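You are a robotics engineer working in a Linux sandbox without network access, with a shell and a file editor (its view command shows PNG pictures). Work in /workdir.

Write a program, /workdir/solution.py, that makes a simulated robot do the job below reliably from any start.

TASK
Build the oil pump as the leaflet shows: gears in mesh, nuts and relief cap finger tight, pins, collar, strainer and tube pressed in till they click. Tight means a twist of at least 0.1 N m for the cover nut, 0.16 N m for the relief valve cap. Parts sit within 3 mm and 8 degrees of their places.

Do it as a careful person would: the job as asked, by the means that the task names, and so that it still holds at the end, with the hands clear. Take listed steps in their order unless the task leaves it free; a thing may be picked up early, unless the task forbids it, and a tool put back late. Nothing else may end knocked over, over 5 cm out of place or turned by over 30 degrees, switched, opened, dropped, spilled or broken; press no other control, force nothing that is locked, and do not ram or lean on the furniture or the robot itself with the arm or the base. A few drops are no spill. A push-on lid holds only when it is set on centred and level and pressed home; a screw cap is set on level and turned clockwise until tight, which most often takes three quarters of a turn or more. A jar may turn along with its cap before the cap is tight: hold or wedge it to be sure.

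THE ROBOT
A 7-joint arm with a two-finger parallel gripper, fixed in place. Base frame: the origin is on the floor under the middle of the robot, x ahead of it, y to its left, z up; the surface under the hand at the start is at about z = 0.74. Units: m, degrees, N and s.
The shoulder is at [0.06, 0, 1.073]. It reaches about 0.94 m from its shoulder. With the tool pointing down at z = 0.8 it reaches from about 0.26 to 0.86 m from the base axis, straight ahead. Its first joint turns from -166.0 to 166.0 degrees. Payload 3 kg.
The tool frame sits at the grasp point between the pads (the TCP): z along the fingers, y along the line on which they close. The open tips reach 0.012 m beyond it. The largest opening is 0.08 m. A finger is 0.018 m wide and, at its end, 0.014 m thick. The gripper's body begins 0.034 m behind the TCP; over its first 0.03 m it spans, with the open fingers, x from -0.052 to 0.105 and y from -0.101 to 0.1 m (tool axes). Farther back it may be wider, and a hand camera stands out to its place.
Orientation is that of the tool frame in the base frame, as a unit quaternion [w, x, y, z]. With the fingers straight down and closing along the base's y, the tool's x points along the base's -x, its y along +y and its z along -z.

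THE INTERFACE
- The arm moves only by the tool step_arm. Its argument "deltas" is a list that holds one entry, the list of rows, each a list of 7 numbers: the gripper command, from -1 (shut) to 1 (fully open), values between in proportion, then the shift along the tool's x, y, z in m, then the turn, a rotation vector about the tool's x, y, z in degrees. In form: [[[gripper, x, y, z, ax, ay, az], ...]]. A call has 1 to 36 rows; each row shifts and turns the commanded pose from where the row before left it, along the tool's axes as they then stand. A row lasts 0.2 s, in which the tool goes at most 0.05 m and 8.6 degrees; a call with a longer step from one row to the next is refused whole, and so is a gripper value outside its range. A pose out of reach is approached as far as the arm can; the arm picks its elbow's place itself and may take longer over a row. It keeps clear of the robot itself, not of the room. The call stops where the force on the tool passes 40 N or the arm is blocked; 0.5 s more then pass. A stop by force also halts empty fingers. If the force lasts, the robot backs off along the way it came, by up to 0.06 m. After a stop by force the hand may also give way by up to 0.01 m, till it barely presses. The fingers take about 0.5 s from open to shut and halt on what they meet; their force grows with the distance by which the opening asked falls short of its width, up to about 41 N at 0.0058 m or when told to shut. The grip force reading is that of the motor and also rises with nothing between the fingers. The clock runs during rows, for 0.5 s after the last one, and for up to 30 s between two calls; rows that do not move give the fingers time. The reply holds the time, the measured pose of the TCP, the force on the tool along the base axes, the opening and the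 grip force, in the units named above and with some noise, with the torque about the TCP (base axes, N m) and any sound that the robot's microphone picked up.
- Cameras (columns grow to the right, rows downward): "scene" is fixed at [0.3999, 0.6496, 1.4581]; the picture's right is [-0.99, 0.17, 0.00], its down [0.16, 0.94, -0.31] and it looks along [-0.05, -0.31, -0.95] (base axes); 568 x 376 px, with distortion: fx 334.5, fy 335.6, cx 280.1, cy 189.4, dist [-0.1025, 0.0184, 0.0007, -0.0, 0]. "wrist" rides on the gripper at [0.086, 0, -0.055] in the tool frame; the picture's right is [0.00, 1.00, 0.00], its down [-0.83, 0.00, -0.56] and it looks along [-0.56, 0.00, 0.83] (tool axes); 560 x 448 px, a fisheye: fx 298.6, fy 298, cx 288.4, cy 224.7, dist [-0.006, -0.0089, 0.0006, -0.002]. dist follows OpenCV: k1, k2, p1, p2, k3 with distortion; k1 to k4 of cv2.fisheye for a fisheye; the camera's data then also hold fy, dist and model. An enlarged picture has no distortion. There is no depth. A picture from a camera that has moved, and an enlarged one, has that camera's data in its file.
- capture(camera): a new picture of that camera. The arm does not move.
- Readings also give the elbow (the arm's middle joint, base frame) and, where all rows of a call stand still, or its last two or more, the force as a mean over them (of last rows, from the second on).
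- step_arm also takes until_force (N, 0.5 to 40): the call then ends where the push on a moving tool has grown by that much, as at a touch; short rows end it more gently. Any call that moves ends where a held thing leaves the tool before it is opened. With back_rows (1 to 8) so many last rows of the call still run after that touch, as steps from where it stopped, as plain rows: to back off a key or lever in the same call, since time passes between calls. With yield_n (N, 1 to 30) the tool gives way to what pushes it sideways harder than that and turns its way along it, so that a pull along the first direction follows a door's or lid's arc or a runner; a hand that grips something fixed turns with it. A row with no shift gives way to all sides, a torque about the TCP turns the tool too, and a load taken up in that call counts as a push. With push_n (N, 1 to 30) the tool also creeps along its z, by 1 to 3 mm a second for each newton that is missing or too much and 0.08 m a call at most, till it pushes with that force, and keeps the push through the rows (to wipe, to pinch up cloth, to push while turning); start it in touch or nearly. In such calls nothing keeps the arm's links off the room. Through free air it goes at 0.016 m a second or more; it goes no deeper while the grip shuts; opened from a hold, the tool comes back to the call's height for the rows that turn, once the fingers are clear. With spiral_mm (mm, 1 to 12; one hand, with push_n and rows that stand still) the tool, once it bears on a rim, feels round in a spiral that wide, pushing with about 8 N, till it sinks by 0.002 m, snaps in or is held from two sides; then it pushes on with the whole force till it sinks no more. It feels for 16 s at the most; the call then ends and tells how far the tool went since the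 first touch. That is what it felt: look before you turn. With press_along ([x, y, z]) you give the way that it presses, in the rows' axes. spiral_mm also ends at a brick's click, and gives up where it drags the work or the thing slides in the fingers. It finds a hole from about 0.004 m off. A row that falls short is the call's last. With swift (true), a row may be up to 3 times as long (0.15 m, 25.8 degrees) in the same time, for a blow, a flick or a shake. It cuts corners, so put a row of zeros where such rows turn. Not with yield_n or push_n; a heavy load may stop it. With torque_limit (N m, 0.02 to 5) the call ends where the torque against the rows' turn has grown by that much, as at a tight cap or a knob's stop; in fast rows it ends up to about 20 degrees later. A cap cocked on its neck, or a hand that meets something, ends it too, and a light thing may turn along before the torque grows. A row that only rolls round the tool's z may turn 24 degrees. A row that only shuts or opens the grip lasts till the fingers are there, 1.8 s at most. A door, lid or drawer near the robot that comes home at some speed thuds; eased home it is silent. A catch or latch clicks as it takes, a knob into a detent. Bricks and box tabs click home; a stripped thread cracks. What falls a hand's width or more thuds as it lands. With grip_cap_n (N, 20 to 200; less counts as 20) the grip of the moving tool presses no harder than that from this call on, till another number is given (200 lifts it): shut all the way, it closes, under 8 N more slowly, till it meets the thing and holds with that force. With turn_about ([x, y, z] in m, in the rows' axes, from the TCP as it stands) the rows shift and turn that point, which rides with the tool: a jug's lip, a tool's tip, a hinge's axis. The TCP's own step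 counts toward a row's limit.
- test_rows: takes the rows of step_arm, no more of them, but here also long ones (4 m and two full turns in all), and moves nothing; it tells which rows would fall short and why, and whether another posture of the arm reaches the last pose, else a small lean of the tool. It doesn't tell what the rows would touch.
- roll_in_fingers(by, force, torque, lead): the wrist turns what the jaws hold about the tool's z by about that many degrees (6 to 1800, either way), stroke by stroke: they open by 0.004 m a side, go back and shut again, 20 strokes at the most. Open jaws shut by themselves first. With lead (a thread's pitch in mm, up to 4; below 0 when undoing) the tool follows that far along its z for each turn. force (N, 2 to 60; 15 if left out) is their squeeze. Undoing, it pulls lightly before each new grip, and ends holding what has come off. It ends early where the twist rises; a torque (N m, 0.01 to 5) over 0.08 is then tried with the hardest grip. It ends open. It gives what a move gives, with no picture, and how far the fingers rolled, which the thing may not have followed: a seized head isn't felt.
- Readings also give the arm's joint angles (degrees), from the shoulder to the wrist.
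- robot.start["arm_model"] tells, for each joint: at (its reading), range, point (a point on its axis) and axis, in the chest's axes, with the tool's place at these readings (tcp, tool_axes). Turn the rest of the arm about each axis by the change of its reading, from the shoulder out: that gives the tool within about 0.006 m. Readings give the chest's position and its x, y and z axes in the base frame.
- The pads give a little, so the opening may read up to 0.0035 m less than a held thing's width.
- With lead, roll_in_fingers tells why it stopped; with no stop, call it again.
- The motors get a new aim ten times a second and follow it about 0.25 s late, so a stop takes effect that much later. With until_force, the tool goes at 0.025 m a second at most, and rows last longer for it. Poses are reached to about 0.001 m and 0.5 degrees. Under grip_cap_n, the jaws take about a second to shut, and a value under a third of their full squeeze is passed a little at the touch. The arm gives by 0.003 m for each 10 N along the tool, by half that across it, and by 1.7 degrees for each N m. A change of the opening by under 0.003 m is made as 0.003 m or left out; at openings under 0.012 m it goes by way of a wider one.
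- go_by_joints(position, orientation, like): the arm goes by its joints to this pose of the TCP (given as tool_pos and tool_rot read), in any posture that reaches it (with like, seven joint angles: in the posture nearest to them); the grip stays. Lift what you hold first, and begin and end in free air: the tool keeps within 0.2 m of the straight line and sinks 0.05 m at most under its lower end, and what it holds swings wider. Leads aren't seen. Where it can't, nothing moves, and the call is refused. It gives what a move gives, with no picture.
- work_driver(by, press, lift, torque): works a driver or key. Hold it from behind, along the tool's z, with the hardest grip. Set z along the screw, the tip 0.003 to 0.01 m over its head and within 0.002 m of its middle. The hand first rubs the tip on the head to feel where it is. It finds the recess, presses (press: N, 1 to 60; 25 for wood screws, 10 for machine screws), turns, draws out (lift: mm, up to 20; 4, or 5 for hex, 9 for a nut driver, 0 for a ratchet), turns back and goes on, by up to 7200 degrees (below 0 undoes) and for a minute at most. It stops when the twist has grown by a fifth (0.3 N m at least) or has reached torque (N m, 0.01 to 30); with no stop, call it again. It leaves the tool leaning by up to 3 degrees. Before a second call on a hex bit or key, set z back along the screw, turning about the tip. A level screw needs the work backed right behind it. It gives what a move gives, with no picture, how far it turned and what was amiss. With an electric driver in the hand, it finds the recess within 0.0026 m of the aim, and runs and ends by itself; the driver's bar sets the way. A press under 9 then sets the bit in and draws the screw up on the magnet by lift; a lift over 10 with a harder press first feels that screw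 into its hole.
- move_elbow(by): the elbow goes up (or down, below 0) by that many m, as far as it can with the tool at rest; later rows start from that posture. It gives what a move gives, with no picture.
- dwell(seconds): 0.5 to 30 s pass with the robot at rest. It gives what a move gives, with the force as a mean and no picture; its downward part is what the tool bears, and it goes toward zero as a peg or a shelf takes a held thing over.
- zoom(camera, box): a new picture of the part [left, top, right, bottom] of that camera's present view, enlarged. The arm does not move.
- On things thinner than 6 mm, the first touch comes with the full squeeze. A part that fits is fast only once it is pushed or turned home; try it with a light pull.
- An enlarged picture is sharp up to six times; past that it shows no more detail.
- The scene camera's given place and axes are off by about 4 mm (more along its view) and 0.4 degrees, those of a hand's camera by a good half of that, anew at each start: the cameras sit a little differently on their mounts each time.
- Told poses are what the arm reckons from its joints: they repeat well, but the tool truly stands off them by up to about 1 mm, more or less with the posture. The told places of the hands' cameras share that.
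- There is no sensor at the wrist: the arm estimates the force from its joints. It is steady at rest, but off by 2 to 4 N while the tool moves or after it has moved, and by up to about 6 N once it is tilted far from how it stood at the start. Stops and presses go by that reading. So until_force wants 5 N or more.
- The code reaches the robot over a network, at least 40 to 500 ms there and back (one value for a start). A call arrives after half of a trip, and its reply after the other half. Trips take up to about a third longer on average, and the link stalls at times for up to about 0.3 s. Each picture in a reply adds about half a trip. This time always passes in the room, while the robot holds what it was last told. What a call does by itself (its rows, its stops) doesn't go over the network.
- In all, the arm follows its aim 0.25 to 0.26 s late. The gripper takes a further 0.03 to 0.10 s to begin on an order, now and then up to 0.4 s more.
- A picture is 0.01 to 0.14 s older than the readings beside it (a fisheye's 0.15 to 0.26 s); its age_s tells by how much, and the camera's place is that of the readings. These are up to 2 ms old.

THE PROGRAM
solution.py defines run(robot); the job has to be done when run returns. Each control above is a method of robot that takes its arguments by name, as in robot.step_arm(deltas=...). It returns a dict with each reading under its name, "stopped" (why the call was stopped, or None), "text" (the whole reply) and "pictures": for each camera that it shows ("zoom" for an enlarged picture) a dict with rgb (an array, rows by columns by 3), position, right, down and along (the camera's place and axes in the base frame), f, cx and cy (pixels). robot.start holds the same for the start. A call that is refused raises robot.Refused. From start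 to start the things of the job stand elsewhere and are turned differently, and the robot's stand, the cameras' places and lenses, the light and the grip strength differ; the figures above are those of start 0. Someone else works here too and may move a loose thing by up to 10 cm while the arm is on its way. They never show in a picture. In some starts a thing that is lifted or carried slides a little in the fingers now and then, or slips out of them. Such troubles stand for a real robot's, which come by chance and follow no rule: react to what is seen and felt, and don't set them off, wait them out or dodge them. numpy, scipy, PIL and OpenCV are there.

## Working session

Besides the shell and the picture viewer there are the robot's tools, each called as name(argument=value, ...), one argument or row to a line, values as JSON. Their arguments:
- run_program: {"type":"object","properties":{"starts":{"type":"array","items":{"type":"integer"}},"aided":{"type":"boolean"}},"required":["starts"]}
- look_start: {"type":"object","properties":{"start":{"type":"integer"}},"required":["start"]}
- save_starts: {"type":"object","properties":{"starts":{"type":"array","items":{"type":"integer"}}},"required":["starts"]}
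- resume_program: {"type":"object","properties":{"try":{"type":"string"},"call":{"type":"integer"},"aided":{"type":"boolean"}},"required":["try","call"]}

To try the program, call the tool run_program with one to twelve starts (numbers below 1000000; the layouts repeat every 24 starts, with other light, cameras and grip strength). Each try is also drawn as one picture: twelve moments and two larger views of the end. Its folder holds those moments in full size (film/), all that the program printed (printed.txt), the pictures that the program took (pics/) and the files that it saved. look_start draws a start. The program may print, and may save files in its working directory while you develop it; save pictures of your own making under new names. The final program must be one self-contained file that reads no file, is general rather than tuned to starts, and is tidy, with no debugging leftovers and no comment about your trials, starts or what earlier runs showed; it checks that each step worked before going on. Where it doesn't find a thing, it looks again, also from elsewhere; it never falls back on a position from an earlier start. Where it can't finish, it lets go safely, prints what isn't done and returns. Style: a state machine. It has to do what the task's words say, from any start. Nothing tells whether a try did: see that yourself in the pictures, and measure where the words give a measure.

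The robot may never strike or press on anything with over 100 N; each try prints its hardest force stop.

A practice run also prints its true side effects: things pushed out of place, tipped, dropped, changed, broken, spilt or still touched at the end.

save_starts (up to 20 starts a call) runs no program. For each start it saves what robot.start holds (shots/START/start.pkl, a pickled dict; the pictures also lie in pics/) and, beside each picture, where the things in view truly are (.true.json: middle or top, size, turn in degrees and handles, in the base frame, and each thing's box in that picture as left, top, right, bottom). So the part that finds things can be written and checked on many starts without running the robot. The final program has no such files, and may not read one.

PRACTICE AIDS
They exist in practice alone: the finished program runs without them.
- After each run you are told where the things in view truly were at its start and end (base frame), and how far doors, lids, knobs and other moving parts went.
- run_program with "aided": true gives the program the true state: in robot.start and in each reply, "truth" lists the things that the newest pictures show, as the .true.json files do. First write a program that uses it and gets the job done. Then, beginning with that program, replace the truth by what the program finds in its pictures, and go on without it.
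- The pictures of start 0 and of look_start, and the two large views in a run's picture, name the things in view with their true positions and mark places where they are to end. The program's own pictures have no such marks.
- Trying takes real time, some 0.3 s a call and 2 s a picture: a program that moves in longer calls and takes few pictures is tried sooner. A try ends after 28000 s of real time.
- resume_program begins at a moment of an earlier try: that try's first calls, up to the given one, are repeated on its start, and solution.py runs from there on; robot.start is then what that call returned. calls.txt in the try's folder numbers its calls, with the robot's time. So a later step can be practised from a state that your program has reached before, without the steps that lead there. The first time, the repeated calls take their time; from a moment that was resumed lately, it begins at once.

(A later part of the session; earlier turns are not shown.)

```bash
cd /workdir; cat dev/src/55_scene.py dev/src/57_hand.py
```

```text
# ---------------------------------------------------------------- moving about and looking

class Trouble(Exception):
    """A step did not go as planned."""


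def expect(condition, trouble):
    if not condition:
        raise Trouble(trouble)


BENCH = 740.0
NO_LOAD = np.empty((0, 3))


class Workplace:
    """What is known of the bench, and the moves and looks that rest on it."""

    def __init__(self, arm):
        self.arm, self.kinematics = arm, arm.kinematics
        self.ground = self.space = self.planner = self.body = self.hold = None
        self.furniture = []     # the leaflet and the boards
        self.loose = []         # the parts that lie about
        self.fitted = []        # the parts on the pump, with their poses in the body's frame
        self.ruled_out = []     # finds that a closer look did not bear out

    @property
    def pump(self):
        return [self.body] + [Thing(part.name, self.body.pose @ part.pose) for part in self.fitted] if self.body else []

    def things(self, but=None):
        return [thing for thing in self.furniture + self.pump + self.loose if thing is not but]

    def held(self, view):
        return [Thing(self.hold.name, view.tool @ self.hold.pose)] if self.hold else []

    def hiders(self, view, but=None):
        """What may be in the way of a look at the pump, as (shape, pose)."""
        things = self.pump + self.held(view) + hand_things(view.tool, view.opening)
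        return [(thing.shape, thing.pose) for thing in things if thing.name != but]

    def map_bench(self, ground, unknown=0):
        self.ground, self.space = ground, Space(ground, self.kinematics, unknown)
        self.planner = Planner(self.space)

    def travel(self, tool, joints):
        """Goes to a pose in free air by a way that is clear."""
        arm, space = self.arm, self.space
        space.fill(self.things())
        aside, turned = np.hypot(*(tool - arm.aim)[:2, 3]), np.linalg.norm(rotation_vector(tool @ inverse(arm.aim)))
        if aside > 10 or turned > 10:
            load, opening = self.hold.load if self.hold else NO_LOAD, max(arm.opening, arm.asked)
            first, last = (raised(T, max(space.travel_rise(T, opening, load) + 8, 0)) for T in (arm.aim, tool))
            expect(arm.move(first), 'the arm was stopped on its way')
            joints = self.kinematics.solve(last, joints, 0)
            way = joints is not None and self.planner.way(arm.joints, joints, opening, load)
            expect(way, 'there is no clear way for the arm')
            stops = [self.kinematics.forward(q)[0] for q in way[:-1]] + [last]
            expect(all(map(arm.jump, stops, way)), 'the arm was stopped on its way')
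        expect(arm.move(tool), 'the arm was stopped on its way')

    def hover(self, stance, height):
        """Goes to that height over a stance."""
        tool = raised(stance.tool, height)
        joints = self.kinematics.solve(tool, stance.joints, 0)
        self.travel(tool, stance.joints if joints is None else joints)

    def viewpoints(self, point, distance, sides):
        """Options (cost, tool, None) that show the point from that far, for each side (yaw, elevation)."""
        for yaw, elevation in sides:
            R = tool_down(yaw, 60 - elevation)[:3, :3]
            eye = point + distance * (np.cos(np.radians(elevation)) * level(yaw) + np.sin(np.radians(elevation)) * Z)
            yield (90 - elevation) / 40, pose(R, eye - R @ self.arm.camera.mount[:3, 3]), None

    def look(self, point, distance, size, sides=tuple(itertools.product(range(0, 360, 30), (88, 74, 60)))):
        """A view of size mm around the point, from the handiest of the sides; None if the arm reaches none."""
        self.space.fill(self.things())
        options = [o for o in self.viewpoints(point, distance, sides) if self.space.travel_rise(o[1], 80, NO_LOAD) < 0]
        for stance in self.planner.stances(options, self.arm.joints, 12)[:1]:
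            self.travel(stance.tool, stance.joints)
            return self.snap(point, size)
        return None

    def snap(self, point, size):
        self.arm.rest()
        return self.arm.picture(point, size)

    def overview(self, point):
        """A wide view from high above; needs no map."""
        options = self.viewpoints(point, 560, itertools.product(range(0, 360, 30), (88, 76)))
        stances = [Stance(tool, q, cost + self.kinematics.strain(q) + np.abs(q - self.arm.joints).max() / 200)
                   for cost, tool, _ in options for q in self.kinematics.postures(tool)]
        if stances:
            stance = min(stances, key=lambda stance: stance.cost)
            self.arm.jump(stance.tool, stance.joints)
        return self.snap(point, 1100)

    def bench_axes(self):
        """The middle of the mat's front edge, and the directions along that edge and away from the robot."""
        outline = np.c_[self.ground.outline, np.full(4, self.ground.table)]
        edges = [(a + b) / 2 for a, b in zip(outline, np.roll(outline, 1, axis=0))]
        front = min(edges, key=lambda middle: np.hypot(*middle[:2]))
        away = unit(outline.mean(0) - front)
        return front, np.cross(Z, away), away

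    def find_furniture(self):
        """Finds the mat, the leaflet and the body in wide views."""
        arm = self.arm
        arm.move(raised(arm.aim, max(BENCH + 380 - arm.aim[2, 3], 0)))
        ahead = heading(arm.tool[:3, 3] - self.kinematics.shoulder)
        views = [self.overview(self.kinematics.shoulder * [1, 1, 0] + 580 * level(ahead) + BENCH * Z)]
        self.ground = Ground(BENCH, views)
        front, along, away = self.bench_axes()
        middle = front + 230 * away - along * (front @ along)
        views += [self.overview(middle + side * along) for side in sorted((-240, 0, 280), key=lambda side: np.linalg.norm(
            middle + side * along - arm.tool[:3, 3]))[1:]]
        self.map_bench(Ground(BENCH, views), unknown=95)
        self.furniture, self.body = [], None
        leaflet = find_large('leaflet', views, [], self.ground)
        self.furniture = [leaflet] if leaflet else []
        self.body = find_large('body', views, self.furniture, self.ground)
        expect(self.body, 'the pump body is not to be seen')
        return views

    def calibrate_camera(self):
        """Corrects the camera from close views of the body, and measures the bench's height by it."""
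        centre, views = self.body.centre, []
        outward = heading(centre - self.kinematics.shoulder)
        for yaw, elevation, distance in ((270, 70, 280), (20, 80, 300), (90, 80, 300), (180, 62, 240)):
            sides = [(outward + yaw + offset, elevation) for offset in (0, 25, -25)]
            views += filter(None, [self.look(centre, distance, 210, sides)])
        self.arm.set_opening(PAD_GAP)
        pads = self.snap(apply(self.arm.tool, [0, 0, -5]), 80)
        self.arm.set_opening(80)
        self.body = Thing('body', calibrate(self.arm.camera, self.body.pose, views, pads))
        self.ground.table = self.body.pose[2, 3]

    def tiles(self, rows=(110, 310)):
        """Views that cover the bench in reach, one after the other."""
        front, along, away = self.bench_axes()
        front -= along * (front @ along)
        sides = np.arange(-480, 601, 180)[::int(np.sign(-self.arm.tool[:3, 3] @ along)) or 1]
        for k, depth in enumerate(rows):
            for side in sides[::1 if k % 2 == 0 else -1]:
                point = front + depth * away + side * along
                if self.ground.margin(point) > 0 and np.hypot(*(point - self.kinematics.shoulder)[:2]) < 920:
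                    yield from filter(None, [self.look(point, 440, 380)])

    def survey(self):
        """Finds all that is on the bench."""
        overviews = self.find_furniture()
        self.calibrate_camera()
        tiles = list(self.tiles())
        self.furniture = [climb(self.ground.lower(leaflet), [Evidence(v, [], self.ground) for v in overviews + tiles])
                          for leaflet in self.furniture]
        boards = max((self.find_boards(names, overviews, tiles) for names in itertools.permutations(BOARDS)),
                     key=lambda boards: sum(board.quality for board in boards))
        self.furniture += boards
        self.ground.lay(boards + [self.body])
        self.loose = detect([seat.name for seat in SEATS], tiles, self.things(), self.ground)
        self.map_bench(self.ground)

    def find_boards(self, names, overviews, tiles):
        """The boards, found in that order in the wide views and fitted to the closer ones either way round."""
        boards = []
        for name in names:
            known = self.things() + boards
            rough = find_large(name, overviews, known, self.ground)
            if rough:
                evidences = [Evidence(view, known, self.ground) for view in tiles if view.sees(rough.centre, -60)]
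                hiders = {evidence.view: evidence.hiders() for evidence in evidences}
                poses = [relocate(rough.shape, rough.pose @ turn(Z, flip), list(hiders), 21, 8, hiders.get)
                         for flip in (0, 180)]
                boards.append(max((judge(Thing(name, T), evidences) for T in poses), key=lambda board: board.quality))
        return boards

    def follow_body(self):
        """Measures the body's place anew from where the hand is; tells whether it was still about there."""
        view = self.snap(self.body.centre, 200)
        hiders = self.hiders(view, but='body')
        T = relocate(self.body.shape, self.body.pose, [view], 4, 1.5, lambda _: hiders)
        if edge_support(self.body.shape, T, [view], lambda _: hiders) > 0.55:
            self.body.pose = T
            return True
        return False

    def find_body_again(self):
        view = self.look(self.body.centre, 440, 420)
        body = view and find_large('body', [view], self.furniture + self.held(view), self.ground)
        expect(body, 'the pump body is not to be seen')
        poses = [relocate(body.shape, T, [view], 10, 5) for T in (self.body.pose, body.pose)]
        self.body = Thing('body', max(poses, key=lambda T: edge_support(body.shape, T, [view])))
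        self.ground.lay(self.ground.boards + [self.body])

    def looks_round(self, point, distance, size, turns, elevations=(80, 68)):
        """Views of a point from sides that lie these turns from the present one, or as near to them as may be."""
        for yaw in heading(self.arm.tool[:3, 0]) + np.array(turns):
            tries = (itertools.product(yaw + np.array(offsets), elevations)
                     for offsets in ((0, 25, -25), (50, -50, 80, -80), (110, -110, 145, -145, 180)))
            yield from itertools.islice(filter(None, (self.look(point, distance, size, sides) for sides in tries)), 1)

    def missing(self, needed):
        return list((Counter(needed) - Counter(thing.name for thing in self.loose)).elements())

    def take_stock(self, views, needed):
        """Forgets the parts whose places the views show bare, and finds those of the needed ones that are missing."""
        for evidence in (Evidence(view, self.furniture + self.pump, self.ground) for view in views):
            self.loose = [thing for thing in self.loose if not evidence.denies(thing)]
        self.loose += detect(self.missing(needed), views, self.things(), self.ground, self.ruled_out)

    def check_pump(self, needed):
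        """Looks for missing parts beside the pump and on top of it."""
        views = list(self.looks_round(self.body.centre, 290, 290, (0, 90, 180, 270)))
        self.take_stock(views, needed)
        for name in set(self.missing(needed)):
            part = find_on_pump(name, views, self.pump, self.ground)
            if part.quality > 0.3 and not among(part, self.ruled_out):
                self.loose.append(part)

    def hunt(self, needed, last_seen):
        """Looks for missing parts: where one was last seen, at the pump, all over, and at last for all of them anew."""
        self.ground.lay(self.ground.boards + self.pump)
        for distance, size in ((240, 170), (380, 340)):
            if last_seen is not None and self.missing(needed):
                point = np.r_[last_seen[:2], self.ground.table + 10]
                self.take_stock(list(self.looks_round(point, distance, size, (0, 100))), needed)
        if self.missing(needed):
            self.check_pump(needed)
        if self.missing(needed):
            self.take_stock(list(self.tiles((50, 210, 370))), needed)
        if needed[0] not in (part.name for part in self.loose):
            self.loose = detect(needed, list(self.tiles()), self.furniture + self.pump, self.ground, self.ruled_out, 0.4)

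# ---------------------------------------------------------------- handling parts

class Hand:
    """Takes parts, measures how it holds them, and sets them down."""

    def __init__(self, place):
        self.place, self.arm = place, place.arm

    def sight(self, thing, stance):
        """The part as a close view from above the stance shows it; None if it is not there."""
        place = self.place
        place.hover(stance, 85 + thing.shape.radius / 2)
        view = place.snap(thing.centre, 2.4 * thing.shape.radius + 60)
        evidence = Evidence(view, place.things(but=thing), place.ground)
        seen = refine(thing, [evidence], place.ground)
        support = edge_support(seen.shape, seen.pose, [view], lambda _: evidence.hiders())
        return seen if max(seen.quality, support - 0.05) > 0.55 else None

    def grasp(self, thing, stance):
        """Takes the part and lifts it a little; tells whether the fingers got it."""
        place, arm, hold = self.place, self.arm, stance.hold
        arm.asked = hold.clear
        over = raised(stance.tool, max(apply(thing.pose, thing.shape.hull)[:, 2].max() - stance.tool[2, 3], 0) + 22)
        arm.move(raised(stance.tool, max(arm.aim[2, 3] - stance.tool[2, 3], 50)))
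        if not (arm.move(over, 20) and arm.move(stance.tool, 4, until_force=8)):
            arm.move(raised(arm.aim, 40))
            return False
        arm.set_opening(0)
        if not hold.width - 6 < arm.opening < hold.width + 3:
            self.let_go(hold.clear)
            return False
        place.loose.remove(thing)
        place.hold = Hold(hold.name, inverse(arm.tool) @ stance.tool @ hold.pose, hold.width, hold.clear)
        place.hold.pose[1, 3] = hold.pose[1, 3]
        arm.move(raised(arm.aim, 30), 15)
        return True

    def let_go(self, opening):
        """Opens the fingers and draws them back."""
        arm = self.arm
        arm.set_opening(opening)
        self.place.hold = None
        arm.move(arm.aim @ shift(z=-45), 12)

    @property
    def lost_hold(self):
        return self.place.hold is not None and self.arm.opening < self.place.hold.width - 7

    def check_hold(self):
        if self.lost_hold:
            raise Trouble(f'the {self.place.hold.name} slipped out of the fingers')

    def inspect(self):
        """Measures how the part sits in the fingers."""
        hold, shape = self.place.hold, SHAPES[self.place.hold.name]
        view = self.place.snap(apply(self.arm.tool @ hold.pose, shape.centre), 2.2 * shape.radius + 25)
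        self.check_hold()
        hiders = [(thing.shape, thing.pose) for thing in hand_things(view.tool, view.opening)]
        before, axes, pivot = view.tool @ hold.pose, view.tool[:3, :3], apply(view.tool, [0, 0, PAD_MIDDLE])
        ragged, found = KINDS[hold.name].ragged, []
        freedom = (0.1, 1, 2, 0.1, 0.1, 1) if ragged else (2, 1, 2, 2, 8, 3)
        for play, swivel, handicap in ((2, 6, 0), (8, 24, 0.08)):
            ranges = (0, 0, play, 0, 0, 0) if ragged else (play, 0, play, 0, swivel, 0)
            poses = nearby(before, pivot, ranges, (0.7, 1, 0.7, 1, 2, 1), axes)
            T = poses[search(shape, poses, [view], 0.3, lambda _: hiders).argmax()]
            T = fit(shape, T, [view], (1.2, 0.8, 0.5, 0.4), freedom, axes, lambda _: hiders)
            found.append((edge_support(shape, T, [view], lambda _: hiders) - handicap, T))
        support, T = max(found, key=lambda pair: pair[0])
        if hold.name == 'sprocket':
            T = right_way_round(Thing(hold.name, T), [view], lambda _: hiders).pose

        # One picture tells distance poorly, so a small change along the line of sight is mostly left out.
        was, now = apply(before, shape.centre), apply(T, shape.centre)
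        ray = unit(now - view.eye)
        doubt = 1 / (1 + (np.linalg.norm(now - was) / 1.6) ** 4)
        hold.pose = inverse(view.tool) @ shift(*-doubt * np.dot(now - was, ray) * ray) @ T
        return support

    def put_away(self, around, stand=False, overturned=False):
        """Sets the held part on a free spot near a point: as upright as may be, or else as it is held."""
        place, planner, hold = self.place, self.place.planner, self.place.hold

        def best_stance(spots):
            attitude = righted(hold, overturned) if stand else None
            if attitude is not None:
                for stance in planner.set_downs(hold, attitude, spots, self.arm.joints, 10 if overturned else 0.5):
                    return stance
            return planner.lay_down(hold, self.arm.tool @ hold.pose, spots, self.arm.joints)

        place.space.fill(place.things())
        spots = planner.free_spots(np.r_[around[:2], place.ground.table])
        stance = best_stance(spots)
        if stance:
            place.hover(stance, 25)
            before = hold.pose
            self.inspect()
            if np.abs(apply(before, SHAPES[hold.name].hull) - apply(hold.pose, SHAPES[hold.name].hull)).max() > 1:
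                stance = best_stance(sorted(spots, key=lambda spot: np.linalg.norm(spot - (stance.tool @ before)[:3, 3])))
        if not stance:
            raise Trouble(f'there is no room to set the {hold.name} down')
        self.set_down(stance)

    def set_down(self, stance):
        """Lowers the held part onto the bench and leaves it there."""
        place, arm, hold = self.place, self.arm, self.place.hold
        place.hover(stance, 15)
        self.check_hold()
        beyond = np.clip(-place.space.rise(stance.tool, hold.width, hold.width + 12), 0, 1.3)
        if arm.move(raised(stance.tool, 4), 8, until_force=8):
            arm.move(raised(stance.tool, -beyond), 1, until_force=5)
        thing = Thing(hold.name, arm.tool @ hold.pose)
        self.let_go(hold.width + 12)
        place.loose.append(place.ground.settle(thing) if lean_of(upright(thing)) < 45 else place.ground.lower(thing))
```

```bash
cd /workdir; cat dev/src/58_fit.py dev/src/60_job.py
```

```text
# ---------------------------------------------------------------- fitting parts

FINGERTIPS = 12.0   # how far they reach beyond the TCP
FIRM = 33.0         # a push that takes any press fit home


class Fitter:
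    """Brings the held part onto its seat, makes it fast, and measures where it sits."""

    def __init__(self, place):
        self.place, self.arm = place, place.arm

    def fitted(self, name):
        return next(part for part in self.place.fitted if part.name == name)

    def goals(self, seat):
        """The poses in which the part may end, as (cost, pose)."""
        if seat.name == 'drive gear':
            yaws = 18 - heading(self.fitted('idler gear').pose[:3, 0]) + np.arange(0, 360, 36)
        elif seat.name == 'sprocket':
            yaws = heading(self.fitted('drive gear').pose[:3, 0]) + np.arange(0, 360, 90)
        else:
            yaws = [0] if seat.name == 'cover' else range(0, 360, 15)
        return [(0, self.place.body.pose @ shift(*seat.at, seat.home) @ turn(Z, yaw)) for yaw in yaws]

    def hover(self, seat, gap):
        """Holds the part that far over its seat's entry; tells whether it can be fitted as it is held."""
        place = self.place
        place.space.fill(place.things())
        for stance in place.planner.places(place.hold, self.goals(seat), self.arm.joints, seat.spare)[:1]:
            place.hover(stance, seat.entry + gap - self.height(stance.tool))
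            return True
        return False

    def height(self, tool=None):
        """The held part's height in the body's frame."""
        tool = self.arm.tool if tool is None else tool
        return (inverse(self.place.body.pose) @ tool @ self.place.hold.pose)[2, 3]

    def find_square(self):
        """Measures how the square of the drive shaft is turned."""
        place, shaft, square = self.place, self.fitted('drive gear'), SHAPES['square']
        T = place.body.pose @ shaft.pose
        view = place.snap(apply(T, square.centre), 50)
        hiders = place.hiders(view, but='drive gear')
        poses = nearby(T, T[:3, 3], (1, 1, 0, 0, 0, 45), (0.5, 0.5, 1, 1, 1, 2))
        T = poses[search(square, poses, [view], 0.3, lambda _: hiders).argmax()]
        T = fit(square, T, [view], (1, 0.6, 0.4), (1, 1, 1, 0.01, 0.01, 10), occluders=lambda _: hiders)
        shaft.pose = pose((inverse(place.body.pose) @ T)[:3, :3], shaft.pose[:3, 3])

    def insert(self, seat):
        """Lowers the held part as far as the fingers can follow it; gives its height then."""
        place, arm, hold = self.place, self.arm, self.place.hold
        now = arm.tool @ hold.pose
        goal = min((T for _, T in self.goals(seat)), key=lambda T: np.linalg.norm(rotation_vector(T @ inverse(now))))
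        home = goal @ inverse(hold.pose)
        lowest = np.clip(place.space.rise(home, hold.width + 6), -1.5, seat.spare)
        if seat.thread:
            lowest = seat.spare - 2

        def lower():
            arm.move(raised(arm.aim, min(self.height(home) + lowest - self.height(arm.aim), 0)), 2, until_force=6)

        expect(arm.move(raised(home, seat.entry + 4 - seat.home), 8, rest=1, until_force=8),
               f'the {seat.name} met something over its seat')
        lower()
        for remedy in (lambda: arm.feel_for_hole(20 if seat.clicks else 8), self.wiggle):
            if self.height() > seat.held_to + 1.5:
                remedy()
                lower()
        arm.move(arm.tool)
        if self.height() > seat.held_to + 1.5:
            arm.move(raised(arm.aim, seat.entry + 12 - self.height()), 4)
            raise Trouble(f'the {seat.name} does not go onto its seat')
        return self.height()

    def wiggle(self):
        """Twists the held part to and fro under a light push."""
        axis, pushed = (self.arm.tool @ self.place.hold.pose)[:3, 3], raised(self.arm.tool, -2)
        angles = 10 * np.sin(np.radians(np.arange(0, 361, 20)))
        self.arm.follow([about(axis, turn(Z, angle)) @ pushed for angle in angles])

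    def over(self, seat, height):
        """The tool straight down on the seat's axis, turned as it is now."""
        attitude = tool_down(heading(self.arm.aim[:3, 0]))
        return pose(attitude[:3, :3], apply(self.place.body.pose, [*seat.at, height]))

    def press(self, seat, height):
        """Presses on the part with the shut fingertips, harder and harder, till it clicks."""
        arm, clicks = self.arm, self.arm.clicks
        touch = self.over(seat, height + SHAPES[seat.name].high[2] + FINGERTIPS)
        arm.move(raised(touch, 15))
        arm.set_opening(0)
        arm.move(raised(touch, 6), rest=2)
        idle = arm.force[2]
        arm.move(raised(touch, -3), 2, until_force=6)
        for _ in range(16):
            lack = FIRM - (arm.force[2] - max(min(idle, 2), -2))
            if arm.clicks > clicks or lack < 1 or not arm.move(raised(arm.aim, -np.clip(lack / 4, 0.8, 3)), rest=1):
                break
        arm.move(raised(touch, 4), 8)
        arm.move(raised(touch, 25))
        arm.set_opening(50)

    def screw(self, seat, height):
        """Turns the nut or cap down from that height; tells whether it came up tight, and again under the hardest grip."""
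        arm, thread = self.arm, seat.thread
        arm.set_opening(1.16 * BANDS[seat.name][0].width + 6)
        grip = self.over(seat, height + thread.grip)
        arm.move(raised(grip, max(arm.aim[2, 3] - grip[2, 3], 0)))
        expect(arm.move(grip, 4, until_force=8), f'the fingers met something beside the {seat.name}')
        left, stops = 360 * (height - seat.home) / thread.pitch + 540, 0
        while left > 0 and stops < 2:
            squeeze = 60 if stops or height < seat.home + 1 else 18
            rolled, resisted = arm.roll(200 if stops else np.clip(left, 200, 1800), squeeze, thread)
            left, stops = left - max(rolled, 120), stops + 1 if resisted else 0
        arm.move(raised(arm.aim, 40), 12)
        return stops == 2

    def measure(self, seat, view):
        """The part on its seat's axis, in the body's frame, with how well the view bears it out as its quality."""
        place, shape, period = self.place, SHAPES[seat.name], KINDS[seat.name].period % 360
        hiders, found = place.hiders(view), []

        def fitted(T, freedom):
            return fit(shape, T, [view], (1.2, 0.8, 0.5), freedom, occluders=lambda _: hiders)

        def support(T):
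            return edge_support(shape, T, [view], lambda _: hiders)

        for height in np.arange(seat.held_to - 4 if seat.hidden else seat.home, seat.entry + 4, 7):
            T = place.body.pose @ shift(*seat.at, height)
            poses = nearby(T, T[:3, 3], (0, 0, 4, 0, 0, period / 2), (1, 1, 0.7, 1, 1, 30 / shape.radius))
            T = poses[search(shape, poses, [view], 0.4, lambda _: hiders).argmax()]
            found.append(fitted(T, (0.2, 0.2, 3, 0.01, 0.01, 10)))
        T = max(found, key=support)
        askew = fitted(T, (1, 1, 0.3, 2, 2, 10))
        return Thing(seat.name, inverse(place.body.pose) @ T, max(support(T), support(askew)))

    def examine(self, seat):
        """Measures the part on its seat, from further sides as long as it doesn't show plainly at home."""
        place, shape = self.place, SHAPES[seat.name]
        centre, size = apply(place.body.pose @ shift(*seat.at, seat.home), shape.centre), 2.2 * shape.radius + 40
        further = place.looks_round(centre, 190 + shape.radius, size, () if seat.hidden else (70, -70), (60,))
        found = []
        for view in itertools.chain([place.snap(centre, size)], further):
            found.append(self.measure(seat, view))
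            if found[-1].quality > 0.6 and found[-1].pose[2, 3] < seat.highest:
                return found[-1]
        return max(found, key=lambda part: part.quality)


# ---------------------------------------------------------------- the job

State = Enum('State', 'SURVEY SEARCH CHOOSE APPROACH GRASP SET_DOWN ALIGN INSERT PRESS SCREW CHECK RECOVER FINISH END')
Purpose = Enum('Purpose', 'FIT STAND SHIFT')
PATIENCE = 36   # picks, searches and setbacks that one step may take


class Job:
    """The state machine. Each state is the method of its name, and gives the state that comes next."""

    def __init__(self, robot):
        self.arm = Arm(robot)
        self.place = Workplace(self.arm)
        self.hand, self.fitter = Hand(self.place), Fitter(self.place)
        self.surveyed = False
        self.part = self.purpose = self.pick = None     # the part in work, what for it is picked up, and how
        self.last_seen = None                           # where a part went missing
        self.efforts = Counter()                        # what the present step has taken so far
        self.height = None                              # the part's height on its seat, once it is left there
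        self.fast = False                               # whether it has clicked or come up tight

    def run(self):
        state = State.SURVEY
        while state is not State.END:
            state = self.advance(state)

    def advance(self, state):
        try:
            return getattr(self, state.name.lower())()
        except Exception as trouble:
            print(f'{state.name}: {trouble}')
            if state is State.FINISH:
                return State.END
            return State.RECOVER if self.spend('setbacks') else State.FINISH

    def spend(self, effort):
        """Counts an effort; tells whether the step is still worth going on with."""
        self.efforts[effort] += 1
        return sum(self.efforts.values()) <= PATIENCE

    @property
    def remaining(self):
        return SEATS[len(self.place.fitted):]

    @property
    def seat(self):
        return self.remaining[0]

    @property
    def needed(self):
        return [seat.name for seat in self.remaining]

    def candidates(self):
        parts = [part for part in self.place.loose if part.name == self.seat.name]
        return sorted(parts, key=lambda part: np.linalg.norm(part.centre - self.place.body.centre))

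    def plan(self, part, purpose, without=None):
        """A pick of the part for that purpose, or None."""
        place, near = self.place, self.arm.joints
        place.space.fill([thing for thing in place.things(but=part) if thing is not without])
        if purpose is Purpose.FIT:
            return place.planner.to_fit(part, self.seat, self.fitter.goals(self.seat), near)
        return (place.planner.to_stand if purpose is Purpose.STAND else place.planner.to_shift)(part, near)

    def hemmed_in(self):
        """Loose parts beside the pump that the hand will no longer get at when their turn comes."""
        place = self.place
        for part in place.loose:
            if part.name in self.needed and np.linalg.norm(part.centre - place.body.centre) < 160:
                before = self.remaining[:self.needed.index(part.name)]
                coming = [Thing(seat.name, place.body.pose @ shift(*seat.at, seat.home)) for seat in before]
                place.space.fill(place.furniture + place.pump + coming)
                if coming and not place.planner.to_shift(part, self.arm.joints):
                    yield part

    def blockers(self):
        """Loose parts that keep the hand from the part that is due."""
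        for part in self.candidates():
            others = sorted(self.place.loose, key=lambda other: np.linalg.norm(other.centre - part.centre))[1:5]
            yield from (other for other in others if self.plan(part, Purpose.SHIFT, without=other))

    def options(self):
        """What to pick up next and what for, the best first."""
        if not self.efforts:
            yield from ((part, Purpose.SHIFT) for part in self.hemmed_in())
        for purpose in Purpose:
            yield from ((part, purpose) for part in self.candidates())
        yield from ((part, Purpose.SHIFT) for part in self.blockers())

    def survey(self):
        self.place.survey()
        self.surveyed = True
        return State.SEARCH if self.place.missing(self.needed) else State.CHOOSE

    def search(self):
        place, seat = self.place, self.seat
        if not self.spend('searches'):
            return State.FINISH
        self.arm.set_opening(80)
        place.hunt(self.needed, self.last_seen)
        self.last_seen = None
        for part in self.candidates():
            *at, height = (inverse(place.body.pose) @ upright(part))[:3, 3]
            if np.hypot(*np.subtract(at, seat.at)) < 3 and lean_of(upright(part)) < 10 and height < seat.entry:
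                place.loose.remove(part)
                self.height, self.fast = height, seat.drops_in
        if self.height is not None and seat.name in place.missing(self.needed):
            return State.CHECK
        self.height = None
        return State.CHOOSE if self.candidates() else State.FINISH

    def look_again(self, part):
        """Forgets the part, so that the search finds it anew."""
        self.place.loose.remove(part)
        self.last_seen = part.centre
        return State.SEARCH

    def choose(self):
        if not self.remaining:
            return State.FINISH
        if not self.candidates():
            return State.SEARCH
        for self.part, self.purpose in self.options():
            self.pick = self.plan(self.part, self.purpose)
            if self.pick:
                return State.APPROACH if self.spend('picks') else State.FINISH
        parts = self.candidates()
        return self.look_again(parts[self.efforts['searches'] % len(parts)])

    def approach(self):
        for _ in range(2):
            seen = self.hand.sight(self.part, self.pick)
            if seen is None:
                self.place.ruled_out.append(self.part)
                return self.look_again(self.part)
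            self.part.pose = seen.pose
            self.pick = self.plan(self.part, self.purpose)
            if self.pick is None:
                return State.CHOOSE
            if np.abs(self.pick.joints - self.arm.joints).max() < 40:
                break
        return State.GRASP

    def grasp(self):
        if not self.hand.grasp(self.part, self.pick):
            self.place.planner.failed.append(self.pick.tool)
            return self.look_again(self.part)
        self.hand.inspect()
        return State.ALIGN if self.purpose is Purpose.FIT else State.SET_DOWN

    def set_down(self):
        self.hand.put_away(self.part.centre, self.purpose is Purpose.STAND, lean_of(upright(self.part)) > 135)
        return State.CHOOSE

    def align(self):
        if self.fitter.hover(self.seat, 85):
            if not self.place.follow_body():
                self.hand.check_hold()
                self.place.find_body_again()
                raise Trouble('the pump body was not where it had been')
            if self.seat.name == 'sprocket':
                self.fitter.find_square()
            if self.fitter.hover(self.seat, 14):
                self.hand.inspect()
                if self.fitter.hover(self.seat, 14):
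                    return State.INSERT
        self.purpose = Purpose.STAND
        return State.SET_DOWN

    def insert(self):
        seat, clicks, width = self.seat, self.arm.clicks, self.place.hold.width
        height = self.fitter.insert(seat)
        self.hand.check_hold()
        self.height, self.fast = height, self.arm.clicks > clicks if seat.clicks else seat.drops_in
        if seat.thread:
            self.height, self.place.hold = seat.held_to, None
            return State.SCREW
        self.hand.let_go(width + 9)
        return State.CHECK if self.fast else State.PRESS

    def press(self):
        clicks = self.arm.clicks
        self.fitter.press(self.seat, self.height)
        self.fast = self.fast or self.arm.clicks > clicks or self.efforts['presses'] >= 2
        return State.CHECK if self.spend('presses') else State.FINISH

    def screw(self):
        self.fast = self.fitter.screw(self.seat, self.height)
        return State.CHECK if self.spend('turns') else State.FINISH

    def check(self):
        place, seat = self.place, self.seat
        part = self.fitter.examine(seat)
        if part.quality < 0.72 and seat.hidden:
            part = Thing(seat.name, shift(*seat.at, seat.home))
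        elif part.quality < 0.5:
            self.height, self.last_seen = None, apply(place.body.pose, [*seat.at, seat.home])
            return State.SEARCH
        self.height = part.pose[2, 3]
        if self.fast and self.height < seat.highest:
            place.fitted.append(Thing(seat.name, pose(part.pose[:3, :3], (*seat.at, seat.home))))
            self.height, self.efforts = None, Counter()
            return State.CHOOSE
        if not seat.drops_in:
            return State.PRESS if seat.clicks else State.SCREW
        self.part, self.purpose, self.height = Thing(seat.name, place.body.pose @ part.pose), Purpose.FIT, None
        self.pick = self.plan(self.part, self.purpose)
        if self.pick is None or not self.spend('picks'):
            return State.FINISH
        place.loose.append(self.part)
        place.hover(self.pick, 60)
        return State.GRASP

    def recover(self):
        arm, place = self.arm, self.place
        arm.rest()
        if self.hand.lost_hold:
            seat, (*at, _) = self.seat, apply(inverse(place.body.pose), arm.tool[:3, 3])
            if self.purpose is Purpose.FIT and np.hypot(*np.subtract(at, seat.at)) < 15:
                self.height, self.fast = seat.entry, seat.drops_in
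            self.last_seen, place.hold = arm.tool[:3, 3], None
            arm.move(raised(arm.tool, 40))
            return State.SEARCH
        arm.move(raised(arm.tool, 40), 10)
        if not self.surveyed:
            return State.SURVEY
        if place.hold is None:
            return State.CHOOSE if self.height is None else State.CHECK
        if self.purpose is Purpose.FIT and self.efforts['setbacks'] % 3 == 0:
            self.purpose = Purpose.STAND
        return State.ALIGN if self.purpose is Purpose.FIT else State.SET_DOWN

    def finish(self):
        print('Not done: ' + ', '.join(self.needed) if self.remaining else 'The pump is built.')
        if self.place.hold and not self.hand.lost_hold:
            self.hand.put_away(self.arm.tool[:3, 3])
        self.arm.move(raised(self.arm.tool, 100), 15)
        self.arm.set_opening(80)
        return State.END


def run(robot):
    Job(robot).run()
```

```bash
cd /workdir; cat dev/off.py dev/harness.py dev/joblog.py dev/drops.py dev/t_survey.py dev/f.sh; ls runs | tail -30; ls runs/027_start52 | head -50
```

```text
"""offline: everything of the solution + loaders"""
import os;os.environ['OPENBLAS_NUM_THREADS']='1'
import sys,glob,json,pickle,time
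import numpy as np
np.set_printoptions(precision=2,suppress=True,linewidth=170)
sys.path.insert(0,'/workdir/dev')
from mont import mont
for _f in sorted(glob.glob('/workdir/dev/src/*.py')): exec(compile(open(_f).read(),_f,'exec'))
def load_views(d,camera=None):
    L=json.load(open(d+'/log.json'));cam=camera or Camera(np.array(L[0]['mount']));V=[]
    for e in L:
        p={k:(np.array(v) if isinstance(v,list) else v) for k,v in e['pic'].items()}
        p['rgb']=cv2.imread(d+'/'+e['file'])[:,:,::-1].copy()
        v=View(p,cam,e['opening']);v.e=e;v.name=e['name'];V.append(v)
    return cam,V
def start_of(n): return pickle.load(open(f'/workdir/shots/{n}/start.pkl','rb'))
def truth_of(n):
    out=[]
    srcs=[json.load(open(f)) for f in glob.glob(f'/workdir/shots/{n}/pics/*.true.json')]
    srcs+=[e['truth'] for e in json.load(open(f'/workdir/data/{n}/log.json')) if e.get('truth')]
    for s in srcs:
        for t in (s['things'] if isinstance(s,dict) else s):
            if 'centre' in t and not any(o['name']==t['name'] and np.linalg.norm(np.subtract(o['centre'],t['centre']))<.01 for o in out): out.append(t)
    return out
def draw(shape,T,view,occ=(),im=None,k=1.0,col=(255,0,0)):
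    if im is None: im=cv2.resize(view.rgb,None,fx=k,fy=k,interpolation=cv2.INTER_CUBIC)
    e=find_edges(shape,T,view,0.6,occ,most=4000)
    if e is None: return im
    for u,o in zip(view.project(apply(T,e.points)),e.outline):
        u=(u+.5)*k-.5
        cv2.circle(im,(int(round(u[0]*8)),int(round(u[1]*8))),5,col if o else (255,255,0),-1,cv2.LINE_AA,3)
    return im
def sheet(path,ims,cols):
    h=max(i.shape[0] for i in ims);w=max(i.shape[1] for i in ims);rows=-(-len(ims)//cols)
    out=np.zeros((rows*h,cols*w,3),np.uint8)
    for k,i in enumerate(ims): out[k//cols*h:k//cols*h+i.shape[0],k%cols*w:k%cols*w+i.shape[1]]=i
    cv2.imwrite(path,out[:,:,::-1])
NAME={'dowel pin':'pin','idler spindle':'spindle','idler gear':'idler gear','drive gear':'drive gear','pump cover':'cover','cover nut':'nut','relief plunger':'plunger','relief spring':'spring','relief valve cap':'cap','drive sprocket':'sprocket','retaining collar':'collar','outlet tube':'tube','pickup strainer':'strainer'}
ALL=['pin']*2+['nut']*4+[n for n in PARTS if n not in('pin','nut')]
def scene(n):
    cam,V=load_views(f'/workdir/data/{n}');cam.mount[:3,3]=(85.8,0,-55)
    cam.correction,table,known=pickle.load(open('/workdir/data/large.pkl','rb'))[n]
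    g=Ground(table,V[:2]);known=[Thing(*k) for k in known];g.lay(known[1:]);known[0]=climb(known[0],[Evidence(v,[],g) for v in V if v.name in('over','tile')])
    return cam,V,g,known
def crop(thing,view,size=150,others=()):
    c=view.project(thing.centre);r=max(thing.shape.radius*1.35,18)*view.scale(thing.centre);k=size/(2*r)
    im=cv2.warpAffine(view.rgb,np.array([[k,0,-k*(c[0]-r)],[0,k,-k*(c[1]-r)]]),(size,size),flags=cv2.INTER_CUBIC)
    im=np.clip(im*(150/np.percentile(im,90)),0,255).astype(np.uint8)
    for t in (thing,*others):
        e=find_edges(t.shape,t.pose,view,0.6,most=160)
        if e:
            for u in view.project(apply(t.pose,e.points)): cv2.circle(im,tuple(np.round((u-c+r)*k*8).astype(int).tolist()),4,(255,0,0),-1,cv2.LINE_AA,3)
    cv2.putText(im,f'{thing.name[:6]} {thing.quality:.2f}',(2,10),0,.38,(255,255,0));return im
def ck(path):
    """offline: a checkpoint of the harness"""
    if 'restore' not in globals(): exec(compile(open('/workdir/dev/harness.py').read(),'harness','exec'),globals())
    class R: start=None;Refused=Exception
    return resume(path,R)[0]
def run_views(d,camera=None):
    out={}
    for l in open(d+'/views.jsonl'):
        e=json.loads(l);T=np.array(e['told']);cam=camera or Camera(np.array(e['mount']),np.array(e['corr']),np.array(e['mat']))
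        out[e['n']]=(lambda e=e,T=T,cam=cam:View(dict(right=T[:3,0],down=T[:3,1],along=T[:3,2],position=T[:3,3]/1000,f=e['f'],cx=e['c'][0],cy=e['c'][1],rgb=cv2.imread(f"{d}/v{e['n']:04d}.jpg")[:,:,::-1].copy()),cam,e['opening']))
    return out

# ================= dev harness (not part of the final program)
import pickle,time,os,sys,traceback,base64,zlib,json
from PIL import Image
np.set_printoptions(precision=2,suppress=True,linewidth=200)
LOG=None
def log(*a):
    global LOG
    LOG=LOG or open('log.txt','a')
    print(*a,file=LOG,flush=True)
class Spy:
    """counts and logs the calls"""
    def __init__(s,robot,n=0): s.r=robot;s.n=n;s.start=robot.start;s.Refused=robot.Refused;s.truth={};s.t=0;s.last=None
    def __getattr__(s,name):
        f=getattr(s.r,name)
        def g(**k):
            try: r=f(**k)
            except s.r.Refused as e: log('   REFUSED',name,str(e)[:300],k if name!='step_arm' else '','from',s.last);raise
            s.n+=1;s.t=r.get('time_s',s.t);s.last=(r['tool_pos'],r['tool_rot'],r['joint angles']) if 'tool_pos' in r else s.last
            if r.get('truth'): s.truth=r['truth']
            opts={a:b for a,b in k.items() if a not in('deltas','position','orientation','like','box','camera','seconds')}
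            known=('time_s','tool_pos','tool_rot','ft_force','ft_torque','opening','grip_force','joint angles','elbow','chest position','chest axes','mean force','text','pictures','stopped','truth')
            more={a:b for a,b in r.items() if a not in known and not a.startswith(("joints allow","stopped in","stops so far"))}
            if name!='zoom' and (VERBOSE or set(opts)-{'until_force'} or r.get('stopped') or more):
                log(f'   [{s.n} t{s.t:.1f}] {name}',len(k['deltas'][0]) if 'deltas' in k else '',opts,'p',np.round(1000*np.array(r['tool_pos']),1),'F',np.round(r.get('mean force',r['ft_force']),1),'M',np.round(r['ft_torque'],2),f"w {1000*r['opening']:.1f} g {r['grip_force']:.0f}",(r.get('stopped') or '')[:90],more or '')
            if TEXT and opts: log('      TEXT',r['text'].replace('\n',' | '))
            return r
        return g
VERBOSE=False;TEXT=False
class Pk(pickle.Pickler):
    def persistent_id(s,o):
        if isinstance(o,Spy): return 'robot'
        if isinstance(o,type) and o.__name__ in globals() and globals()[o.__name__] is o and o.__module__==__name__: return 'cls:'+o.__name__
        if isinstance(o,(Space,Planner,View)): return 'none'
        if isinstance(o,Seat): return 'seat:%d'%[id(x) for x in SEATS].index(id(o))
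class Un(pickle.Unpickler):
    def persistent_load(s,p):
        return s.spy if p=='robot' else None if p=='none' else SEATS[int(p[5:])] if p.startswith('seat:') else globals()[p[4:]]
def checkpoint(obj,spy,tag):
    with open(f'ck_{spy.n:04d}_{tag}.pkl','wb') as f: Pk(f).dump(obj)
def restore(path,robot):
    u=Un(open(path,'rb'));u.spy=Spy(robot,int(os.path.basename(path)[3:7]));return u.load(),u.spy
_picture=Arm.picture
def picture(self,point,size):
    v=_picture(self,point,size);n=self.robot.n;v.n=n;v.truth=self.robot.truth
    cv2.imwrite(f'v{n:04d}.jpg',v.rgb[:,:,::-1],[cv2.IMWRITE_JPEG_QUALITY,97,cv2.IMWRITE_JPEG_SAMPLING_FACTOR,cv2.IMWRITE_JPEG_SAMPLING_FACTOR_444])
    with open('views.jsonl','a') as f: f.write(json.dumps(dict(n=n,told=v.told.tolist(),f=v.f,c=v.centre.tolist(),opening=v.opening,mount=self.camera.mount.tolist(),corr=self.camera.correction.tolist(),mat=self.camera.mat.tolist(),truth=v.truth))+'\n')
    return v
Arm.picture=picture
def show(t): return f'{t.name} q{t.quality:.2f} at {t.centre.round(1)} lean {lean_of(t.pose):.1f}'
def resume(path,robot):
    w,spy=restore(path,robot);p=getattr(w,'place',w);p.map_bench(p.ground);return w,spy
def true_of(spy,name,near=None):
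    N={'dowel pin':'pin','idler spindle':'spindle','idler gear':'idler gear','drive gear':'drive gear','pump cover':'cover','cover nut':'nut','relief plunger':'plunger','relief spring':'spring','relief valve cap':'cap','drive sprocket':'sprocket','retaining collar':'collar','outlet tube':'tube','pickup strainer':'strainer','oil pump body':'body'}
    tr=spy.truth['things'] if isinstance(spy.truth,dict) and spy.truth else spy.truth
    c=[t for t in tr if N.get(t['name'])==name]
    if not c: return 'truth: none'
    t=min(c,key=lambda t:np.linalg.norm(1000*np.array(t['centre'])-near)) if near is not None else c[0]
    return f"truth {1000*np.array(t['centre'])} yaw {t['yaw']} tilt {t['tilt']} "+str({k:v for k,v in t.items() if k not in('name','centre','size','yaw','tilt','box')})
def overlay(tag,view,things,hiders=()):
    im=view.rgb.copy()
    for t in things:
        e=find_edges(t.shape,t.pose,view,0.6,hiders,most=500)
        if e:
            for u in view.project(apply(t.pose,e.points)): cv2.circle(im,tuple(np.round(u*8).astype(int).tolist()),5,(255,0,0),-1,cv2.LINE_AA,3)
    cv2.putText(im,tag,(4,16),0,.6,(255,255,0));cv2.imwrite(f'o{view.n:04d}_{tag}.jpg',im[:,:,::-1])
_snap=Workplace.snap
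def snap(self,point,size):
    self.last_view=_snap(self,point,size);return self.last_view
Workplace.snap=snap
_inspect=Hand.inspect
def inspect(self,*a,**k):
    h=self.place.hold;before=h.pose.copy();r=_inspect(self,*a,**k);v=self.place.last_view;c=SHAPES[h.name].centre
    log(' inspect',h.name,'support',r,'moved',apply(h.pose,c)-apply(before,c),'turned',rotation_vector(h.pose@inverse(before)),'centre in tool',apply(h.pose,c),'world',apply(v.tool@h.pose,c),f'lean {lean_of(v.tool@h.pose):.1f}',true_of(self.arm.robot,h.name,apply(v.tool@h.pose,c)))
    overlay('hand',v,[Thing(h.name,v.tool@h.pose)],[(t.shape,t.pose) for t in hand_things(v.tool,v.opening)]);return r
Hand.inspect=inspect
_sight=Hand.sight
def sight(self,thing,*a,**k):
    r=_sight(self,thing,*a,**k);log(' sight',show(thing),'->',r and show(r),true_of(self.arm.robot,thing.name,thing.centre));overlay('sight',self.place.last_view,[r or thing]);return r
Hand.sight=sight

# ---- logging of the job
def _wrap_state(name):
    f=getattr(Job,name)
    def g(self):
        spy=self.arm.robot;t0=time.process_time()
        if name=='choose' and not self.efforts: checkpoint(self,spy,f's{len(self.place.fitted)}')
        try: r=f(self)
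        except Trouble as e: log(f'[{spy.n} t{spy.t:.0f}] {name} TROUBLE',e);raise
        except Exception: log(f'[{spy.n} t{spy.t:.0f}] {name} CRASH',traceback.format_exc());raise
        extra=f'{show(self.part)} {self.purpose.name} joints {self.pick.joints.round()}' if r is State.APPROACH else ''
        log(f'[{spy.n} t{spy.t:.0f}] step {len(self.place.fitted)} {name} -> {r.name} cpu {time.process_time()-t0:.1f}',extra)
        if name in('survey','search'):
            for t in self.place.loose: log('     ',show(t))
            log('      missing',self.place.missing(self.needed))
        return r
    setattr(Job,name,g)
for _s in State:
    if _s is not State.END: _wrap_state(_s.name.lower())
_measure=Fitter.measure
def measure(self,seat,view):
    r=_measure(self,seat,view);T=self.place.body.pose@r.pose
    log(' measure',seat.name,f'q {r.quality:.2f}',r.pose[:3,3],'home',seat.home,f'yaw {heading(r.pose[:3,0]):.1f}',true_of(self.arm.robot,seat.name,apply(T,r.shape.centre)));overlay('in',view,[Thing(seat.name,T)],self.place.hiders(view));return r
Fitter.measure=measure
_insert=Fitter.insert
def insert(self,seat):
    r=_insert(self,seat);log(' inserted',seat.name,f'to {r:.1f}','at',(inverse(self.place.body.pose)@self.arm.tool@self.place.hold.pose)[:2,3]-seat.at);return r
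Fitter.insert=insert
_fb=Workplace.follow_body
def follow_body(self):
    B=self.body.pose;r=_fb(self);v=self.last_view;h=self.hiders(v,but='body')
    log(' body',r,self.body.pose[:3,3]-B[:3,3],f'{rotation_vector(self.body.pose@inverse(B))[2]:.2f} support {edge_support(self.body.shape,self.body.pose,[v],lambda _:h):.2f}');return r
Workplace.follow_body=follow_body
_fs=Fitter.find_square
def find_square(self):
    _fs(self);p=self.fitted('drive gear');log(' square',heading(p.pose[:3,0]));overlay('square',self.place.last_view,[Thing('square',self.place.body.pose@p.pose)])
Fitter.find_square=find_square
def run(robot):
    t0=time.time()
    if 'CK' in globals():
        job,spy=resume(CK,robot);state=State.CHOOSE
    else:
        job=Job(Spy(robot));state=State.SURVEY
    while state is not State.END and len(job.place.fitted)<globals().get('STOP',99):
        state=job.advance(state)
    log('END fitted',len(job.place.fitted),'real',round(time.time()-t0),'cpu',round(time.process_time()))

# ---- dev: drops each part once on the pump
for _s in SEATS[6:10]: _s.home,_s.held_to,_s.thread=60.4,61.5,None
SEATS[12].home,SEATS[12].held_to,SEATS[12].thread=53.2,54.3,None
DROPPED=set();DROP_STEPS=globals().get('DROP_STEPS',[0,1,2,3,4,6,8,10,11,12,13,14,15,16])
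def true_thing(spy,name,fitted):
    N={'dowel pin':'pin','idler spindle':'spindle','idler gear':'idler gear','drive gear':'drive gear','pump cover':'cover','cover nut':'nut','relief plunger':'plunger','relief spring':'spring','relief valve cap':'cap','drive sprocket':'sprocket','retaining collar':'collar','outlet tube':'tube','pickup strainer':'strainer'}
    tr=spy.truth['things'] if isinstance(spy.truth,dict) and spy.truth else spy.truth
    return [t for t in tr if N.get(t['name'])==name and all(np.linalg.norm(1000*np.array(t['centre'])-f.centre)>6 for f in fitted if f.name==name)]
_align=Job.align
def align(self):
    place,arm=self.place,self.arm;k=len(place.fitted)
    rng=np.random.default_rng(int(abs(place.body.pose[0,3])*1000)+k);new=k not in DROPPED;DROPPED.add(k)
    if k in DROP_STEPS and new and rng.random()<0.42:
        self.fitter.hover(self.seat,85)
        while True:
            at=rng.uniform(-1,1,2)*[66,80]
            if place.space.top(apply(place.body.pose,[*at,0]),TIGHT)>place.ground.table+10 and np.hypot(*(at-self.seat.at))>16: break
        T=shift(*(apply(place.body.pose,[*at,0])-arm.aim[:3,3])[:2])@arm.aim
        T=raised(T,place.space.travel_rise(T,arm.opening,place.hold.load)+8+rng.uniform(0,25))
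        arm.move(raised(arm.aim,max(T[2,3]-arm.aim[2,3],0)));arm.move(T);arm.set_opening(place.hold.width+12);arm.rest(1);arm.set_opening(0)
        log('NOTE dropped',self.seat.name,'over',at);checkpoint(self,arm.robot,f'drop{k}')
        raise Trouble('dropped')
    return _align(self)
Job.align=align
_fop=find_on_pump
def find_on_pump(name,views,pump,ground):
    t0=time.process_time();r=_fop(name,views,pump,ground);spy=JOB[0].arm.robot;known=JOB[0].place.things()
    tr=true_thing(spy,name,known)
    log('NOTE on pump',show(r),'in body',apply(inverse(pump[0].pose),r.centre).round(),f'cpu {time.process_time()-t0:.0f}','views',[v.n for v in views],'truth',[(np.round(1000*np.array(t['centre'])).tolist(),t['tilt']) for t in tr])
    for v in views[:2]: overlay('pump',v,[r],[(t.shape,t.pose) for t in pump])
    return r
JOB=[]
_adv=Job.advance
def advance(self,state):
    JOB[:]=[self];return _adv(self,state)
Job.advance=advance
"""replays the survey of saved runs: python3 t_survey.py 026_start34 ..."""
exec(open('/workdir/dev/off.py').read())
def truths(d,upto):
    tr=[]
    for l in open(d+'/views.jsonl'):
        e=json.loads(l)
        if e['n']>upto: break
        t=e['truth'];t=t['things'] if isinstance(t,dict) and t else t
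        for u in t:
            if 'centre' in u and not any(u['name']==o['name'] and np.allclose(u['centre'],o['centre'],atol=.01) for o in tr): tr.append(u)
    return tr
for r in sys.argv[1:]:
    d='/workdir/runs/'+r;t0=time.time();job=ck(sorted(glob.glob(d+'/ck_*.pkl'))[0]);p=job.place
    end=int(next(l for l in open(d+'/log.txt') if 'survey ->' in l).split()[0][1:])
    V=run_views(d,job.arm.camera);V=[V[k]() for k in sorted(V) if k<=end]
    pad=next(k for k,v in enumerate(V) if v.opening<50);over,tiles=V[:3],V[pad+1:]
    old=[t for t in p.furniture if t.name in BOARDS];p.furniture=[t for t in p.furniture if t.name not in BOARDS];p.loose=[];p.ground.lay([])
    both=[p.find_boards(n,over,tiles) for n in itertools.permutations(BOARDS)];boards=max(both,key=lambda b:sum(x.quality for x in b));t1=time.time()
    s=' '.join(f"{b.name} q{b.quality:.2f} moved {np.linalg.norm(b.centre-o.centre):.0f}" for b in boards for o in old if o.name==b.name)+f' ({[round(sum(x.quality for x in b),2) for b in both]})'
    p.furniture+=boards;p.ground.lay(boards+[p.body])
    F=detect(ALL,tiles,p.things(),p.ground);miss=list(ALL);tr=truths(d,end)
    for t in F:
        miss.remove(t.name);c=[u for u in tr if NAME.get(u['name'])==t.name]
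        u=min(c,key=lambda u:np.linalg.norm(1000*np.array(u['centre'])-t.centre)) if c else None
        tilt=angle_between(t.axis,Z)
        if u is not None:
            e=np.linalg.norm(1000*np.array(u['centre'])+[0,0,1]-t.centre);dt=min(abs(tilt-u['tilt']),abs(180-tilt-u['tilt']) if KINDS[t.name].reversible else 999)
            if t.name=='plunger': dt=min(dt,abs(180-tilt-u['tilt']))
            if e>2.7 or dt>6 or t.quality<.62: s+=f' [{t.name} q{t.quality:.2f} d{e:.1f} tilt {tilt:.0f}/{u["tilt"]}]'
        elif t.quality<.62 or t.name=='tube': s+=f' ({t.name} q{t.quality:.2f} tilt {tilt:.0f})'
    print(r,f'{t1-t0:.0f}+{time.time()-t1:.0f}s','missing',miss,s,flush=True)
f () 
{ 
    awk -v a=$2 -v b=$3 '{ if (match($0,/^ *\[[0-9]+ t/)) {s=substr($0,RSTART,RLENGTH); gsub(/[^0-9]/,"",s); n=s+0} if (n>=a && n<=b) print }' runs/$1/log.txt | cut -c1-${4:-280}
}
022_start7
023_start0
023_start1
023_start2
023_start7
024_start0
025_start0
025_start1
025_start2
025_start7
026_start27
026_start28
026_start29
026_start30
026_start32
026_start33
026_start34
026_start35
027_start48
027_start49
027_start50
027_start51
027_start52
027_start53
027_start54
027_start55
027_start56
027_start57
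027_start58
027_start59
calls.txt
ck_0188_s1.pkl
ck_0259_s2.pkl
ck_0301_drop2.pkl
ck_0370_s3.pkl
ck_0396_s4.pkl
ck_0422_s5.pkl
ck_0447_s6.pkl
ck_0464_drop6.pkl
ck_0515_s7.pkl
ck_0540_s8.pkl
ck_0565_s9.pkl
film
film.png
log.txt
o0069_pump.jpg
o0072_pump.jpg
o0142_sight.jpg
o0149_hand.jpg
o0155_hand.jpg
o0164_sight.jpg
o0171_hand.jpg
o0180_hand.jpg
o0188_in.jpg
o0192_sight.jpg
o0199_hand.jpg
o0205_hand.jpg
o0213_sight.jpg
o0220_hand.jpg
o0228_hand.jpg
o0237_sight.jpg
o0244_hand.jpg
o0251_hand.jpg
o0259_in.jpg
o0263_sight.jpg
o0270_hand.jpg
o0276_hand.jpg
o0286_sight.jpg
o0293_hand.jpg
o0313_sight.jpg
o0316_sight.jpg
o0323_hand.jpg
o0329_hand.jpg
o0338_sight.jpg
o0345_hand.jpg
o0352_hand.jpg
o0370_in.jpg
o0374_sight.jpg
o0381_hand.jpg
o0388_hand.jpg
```

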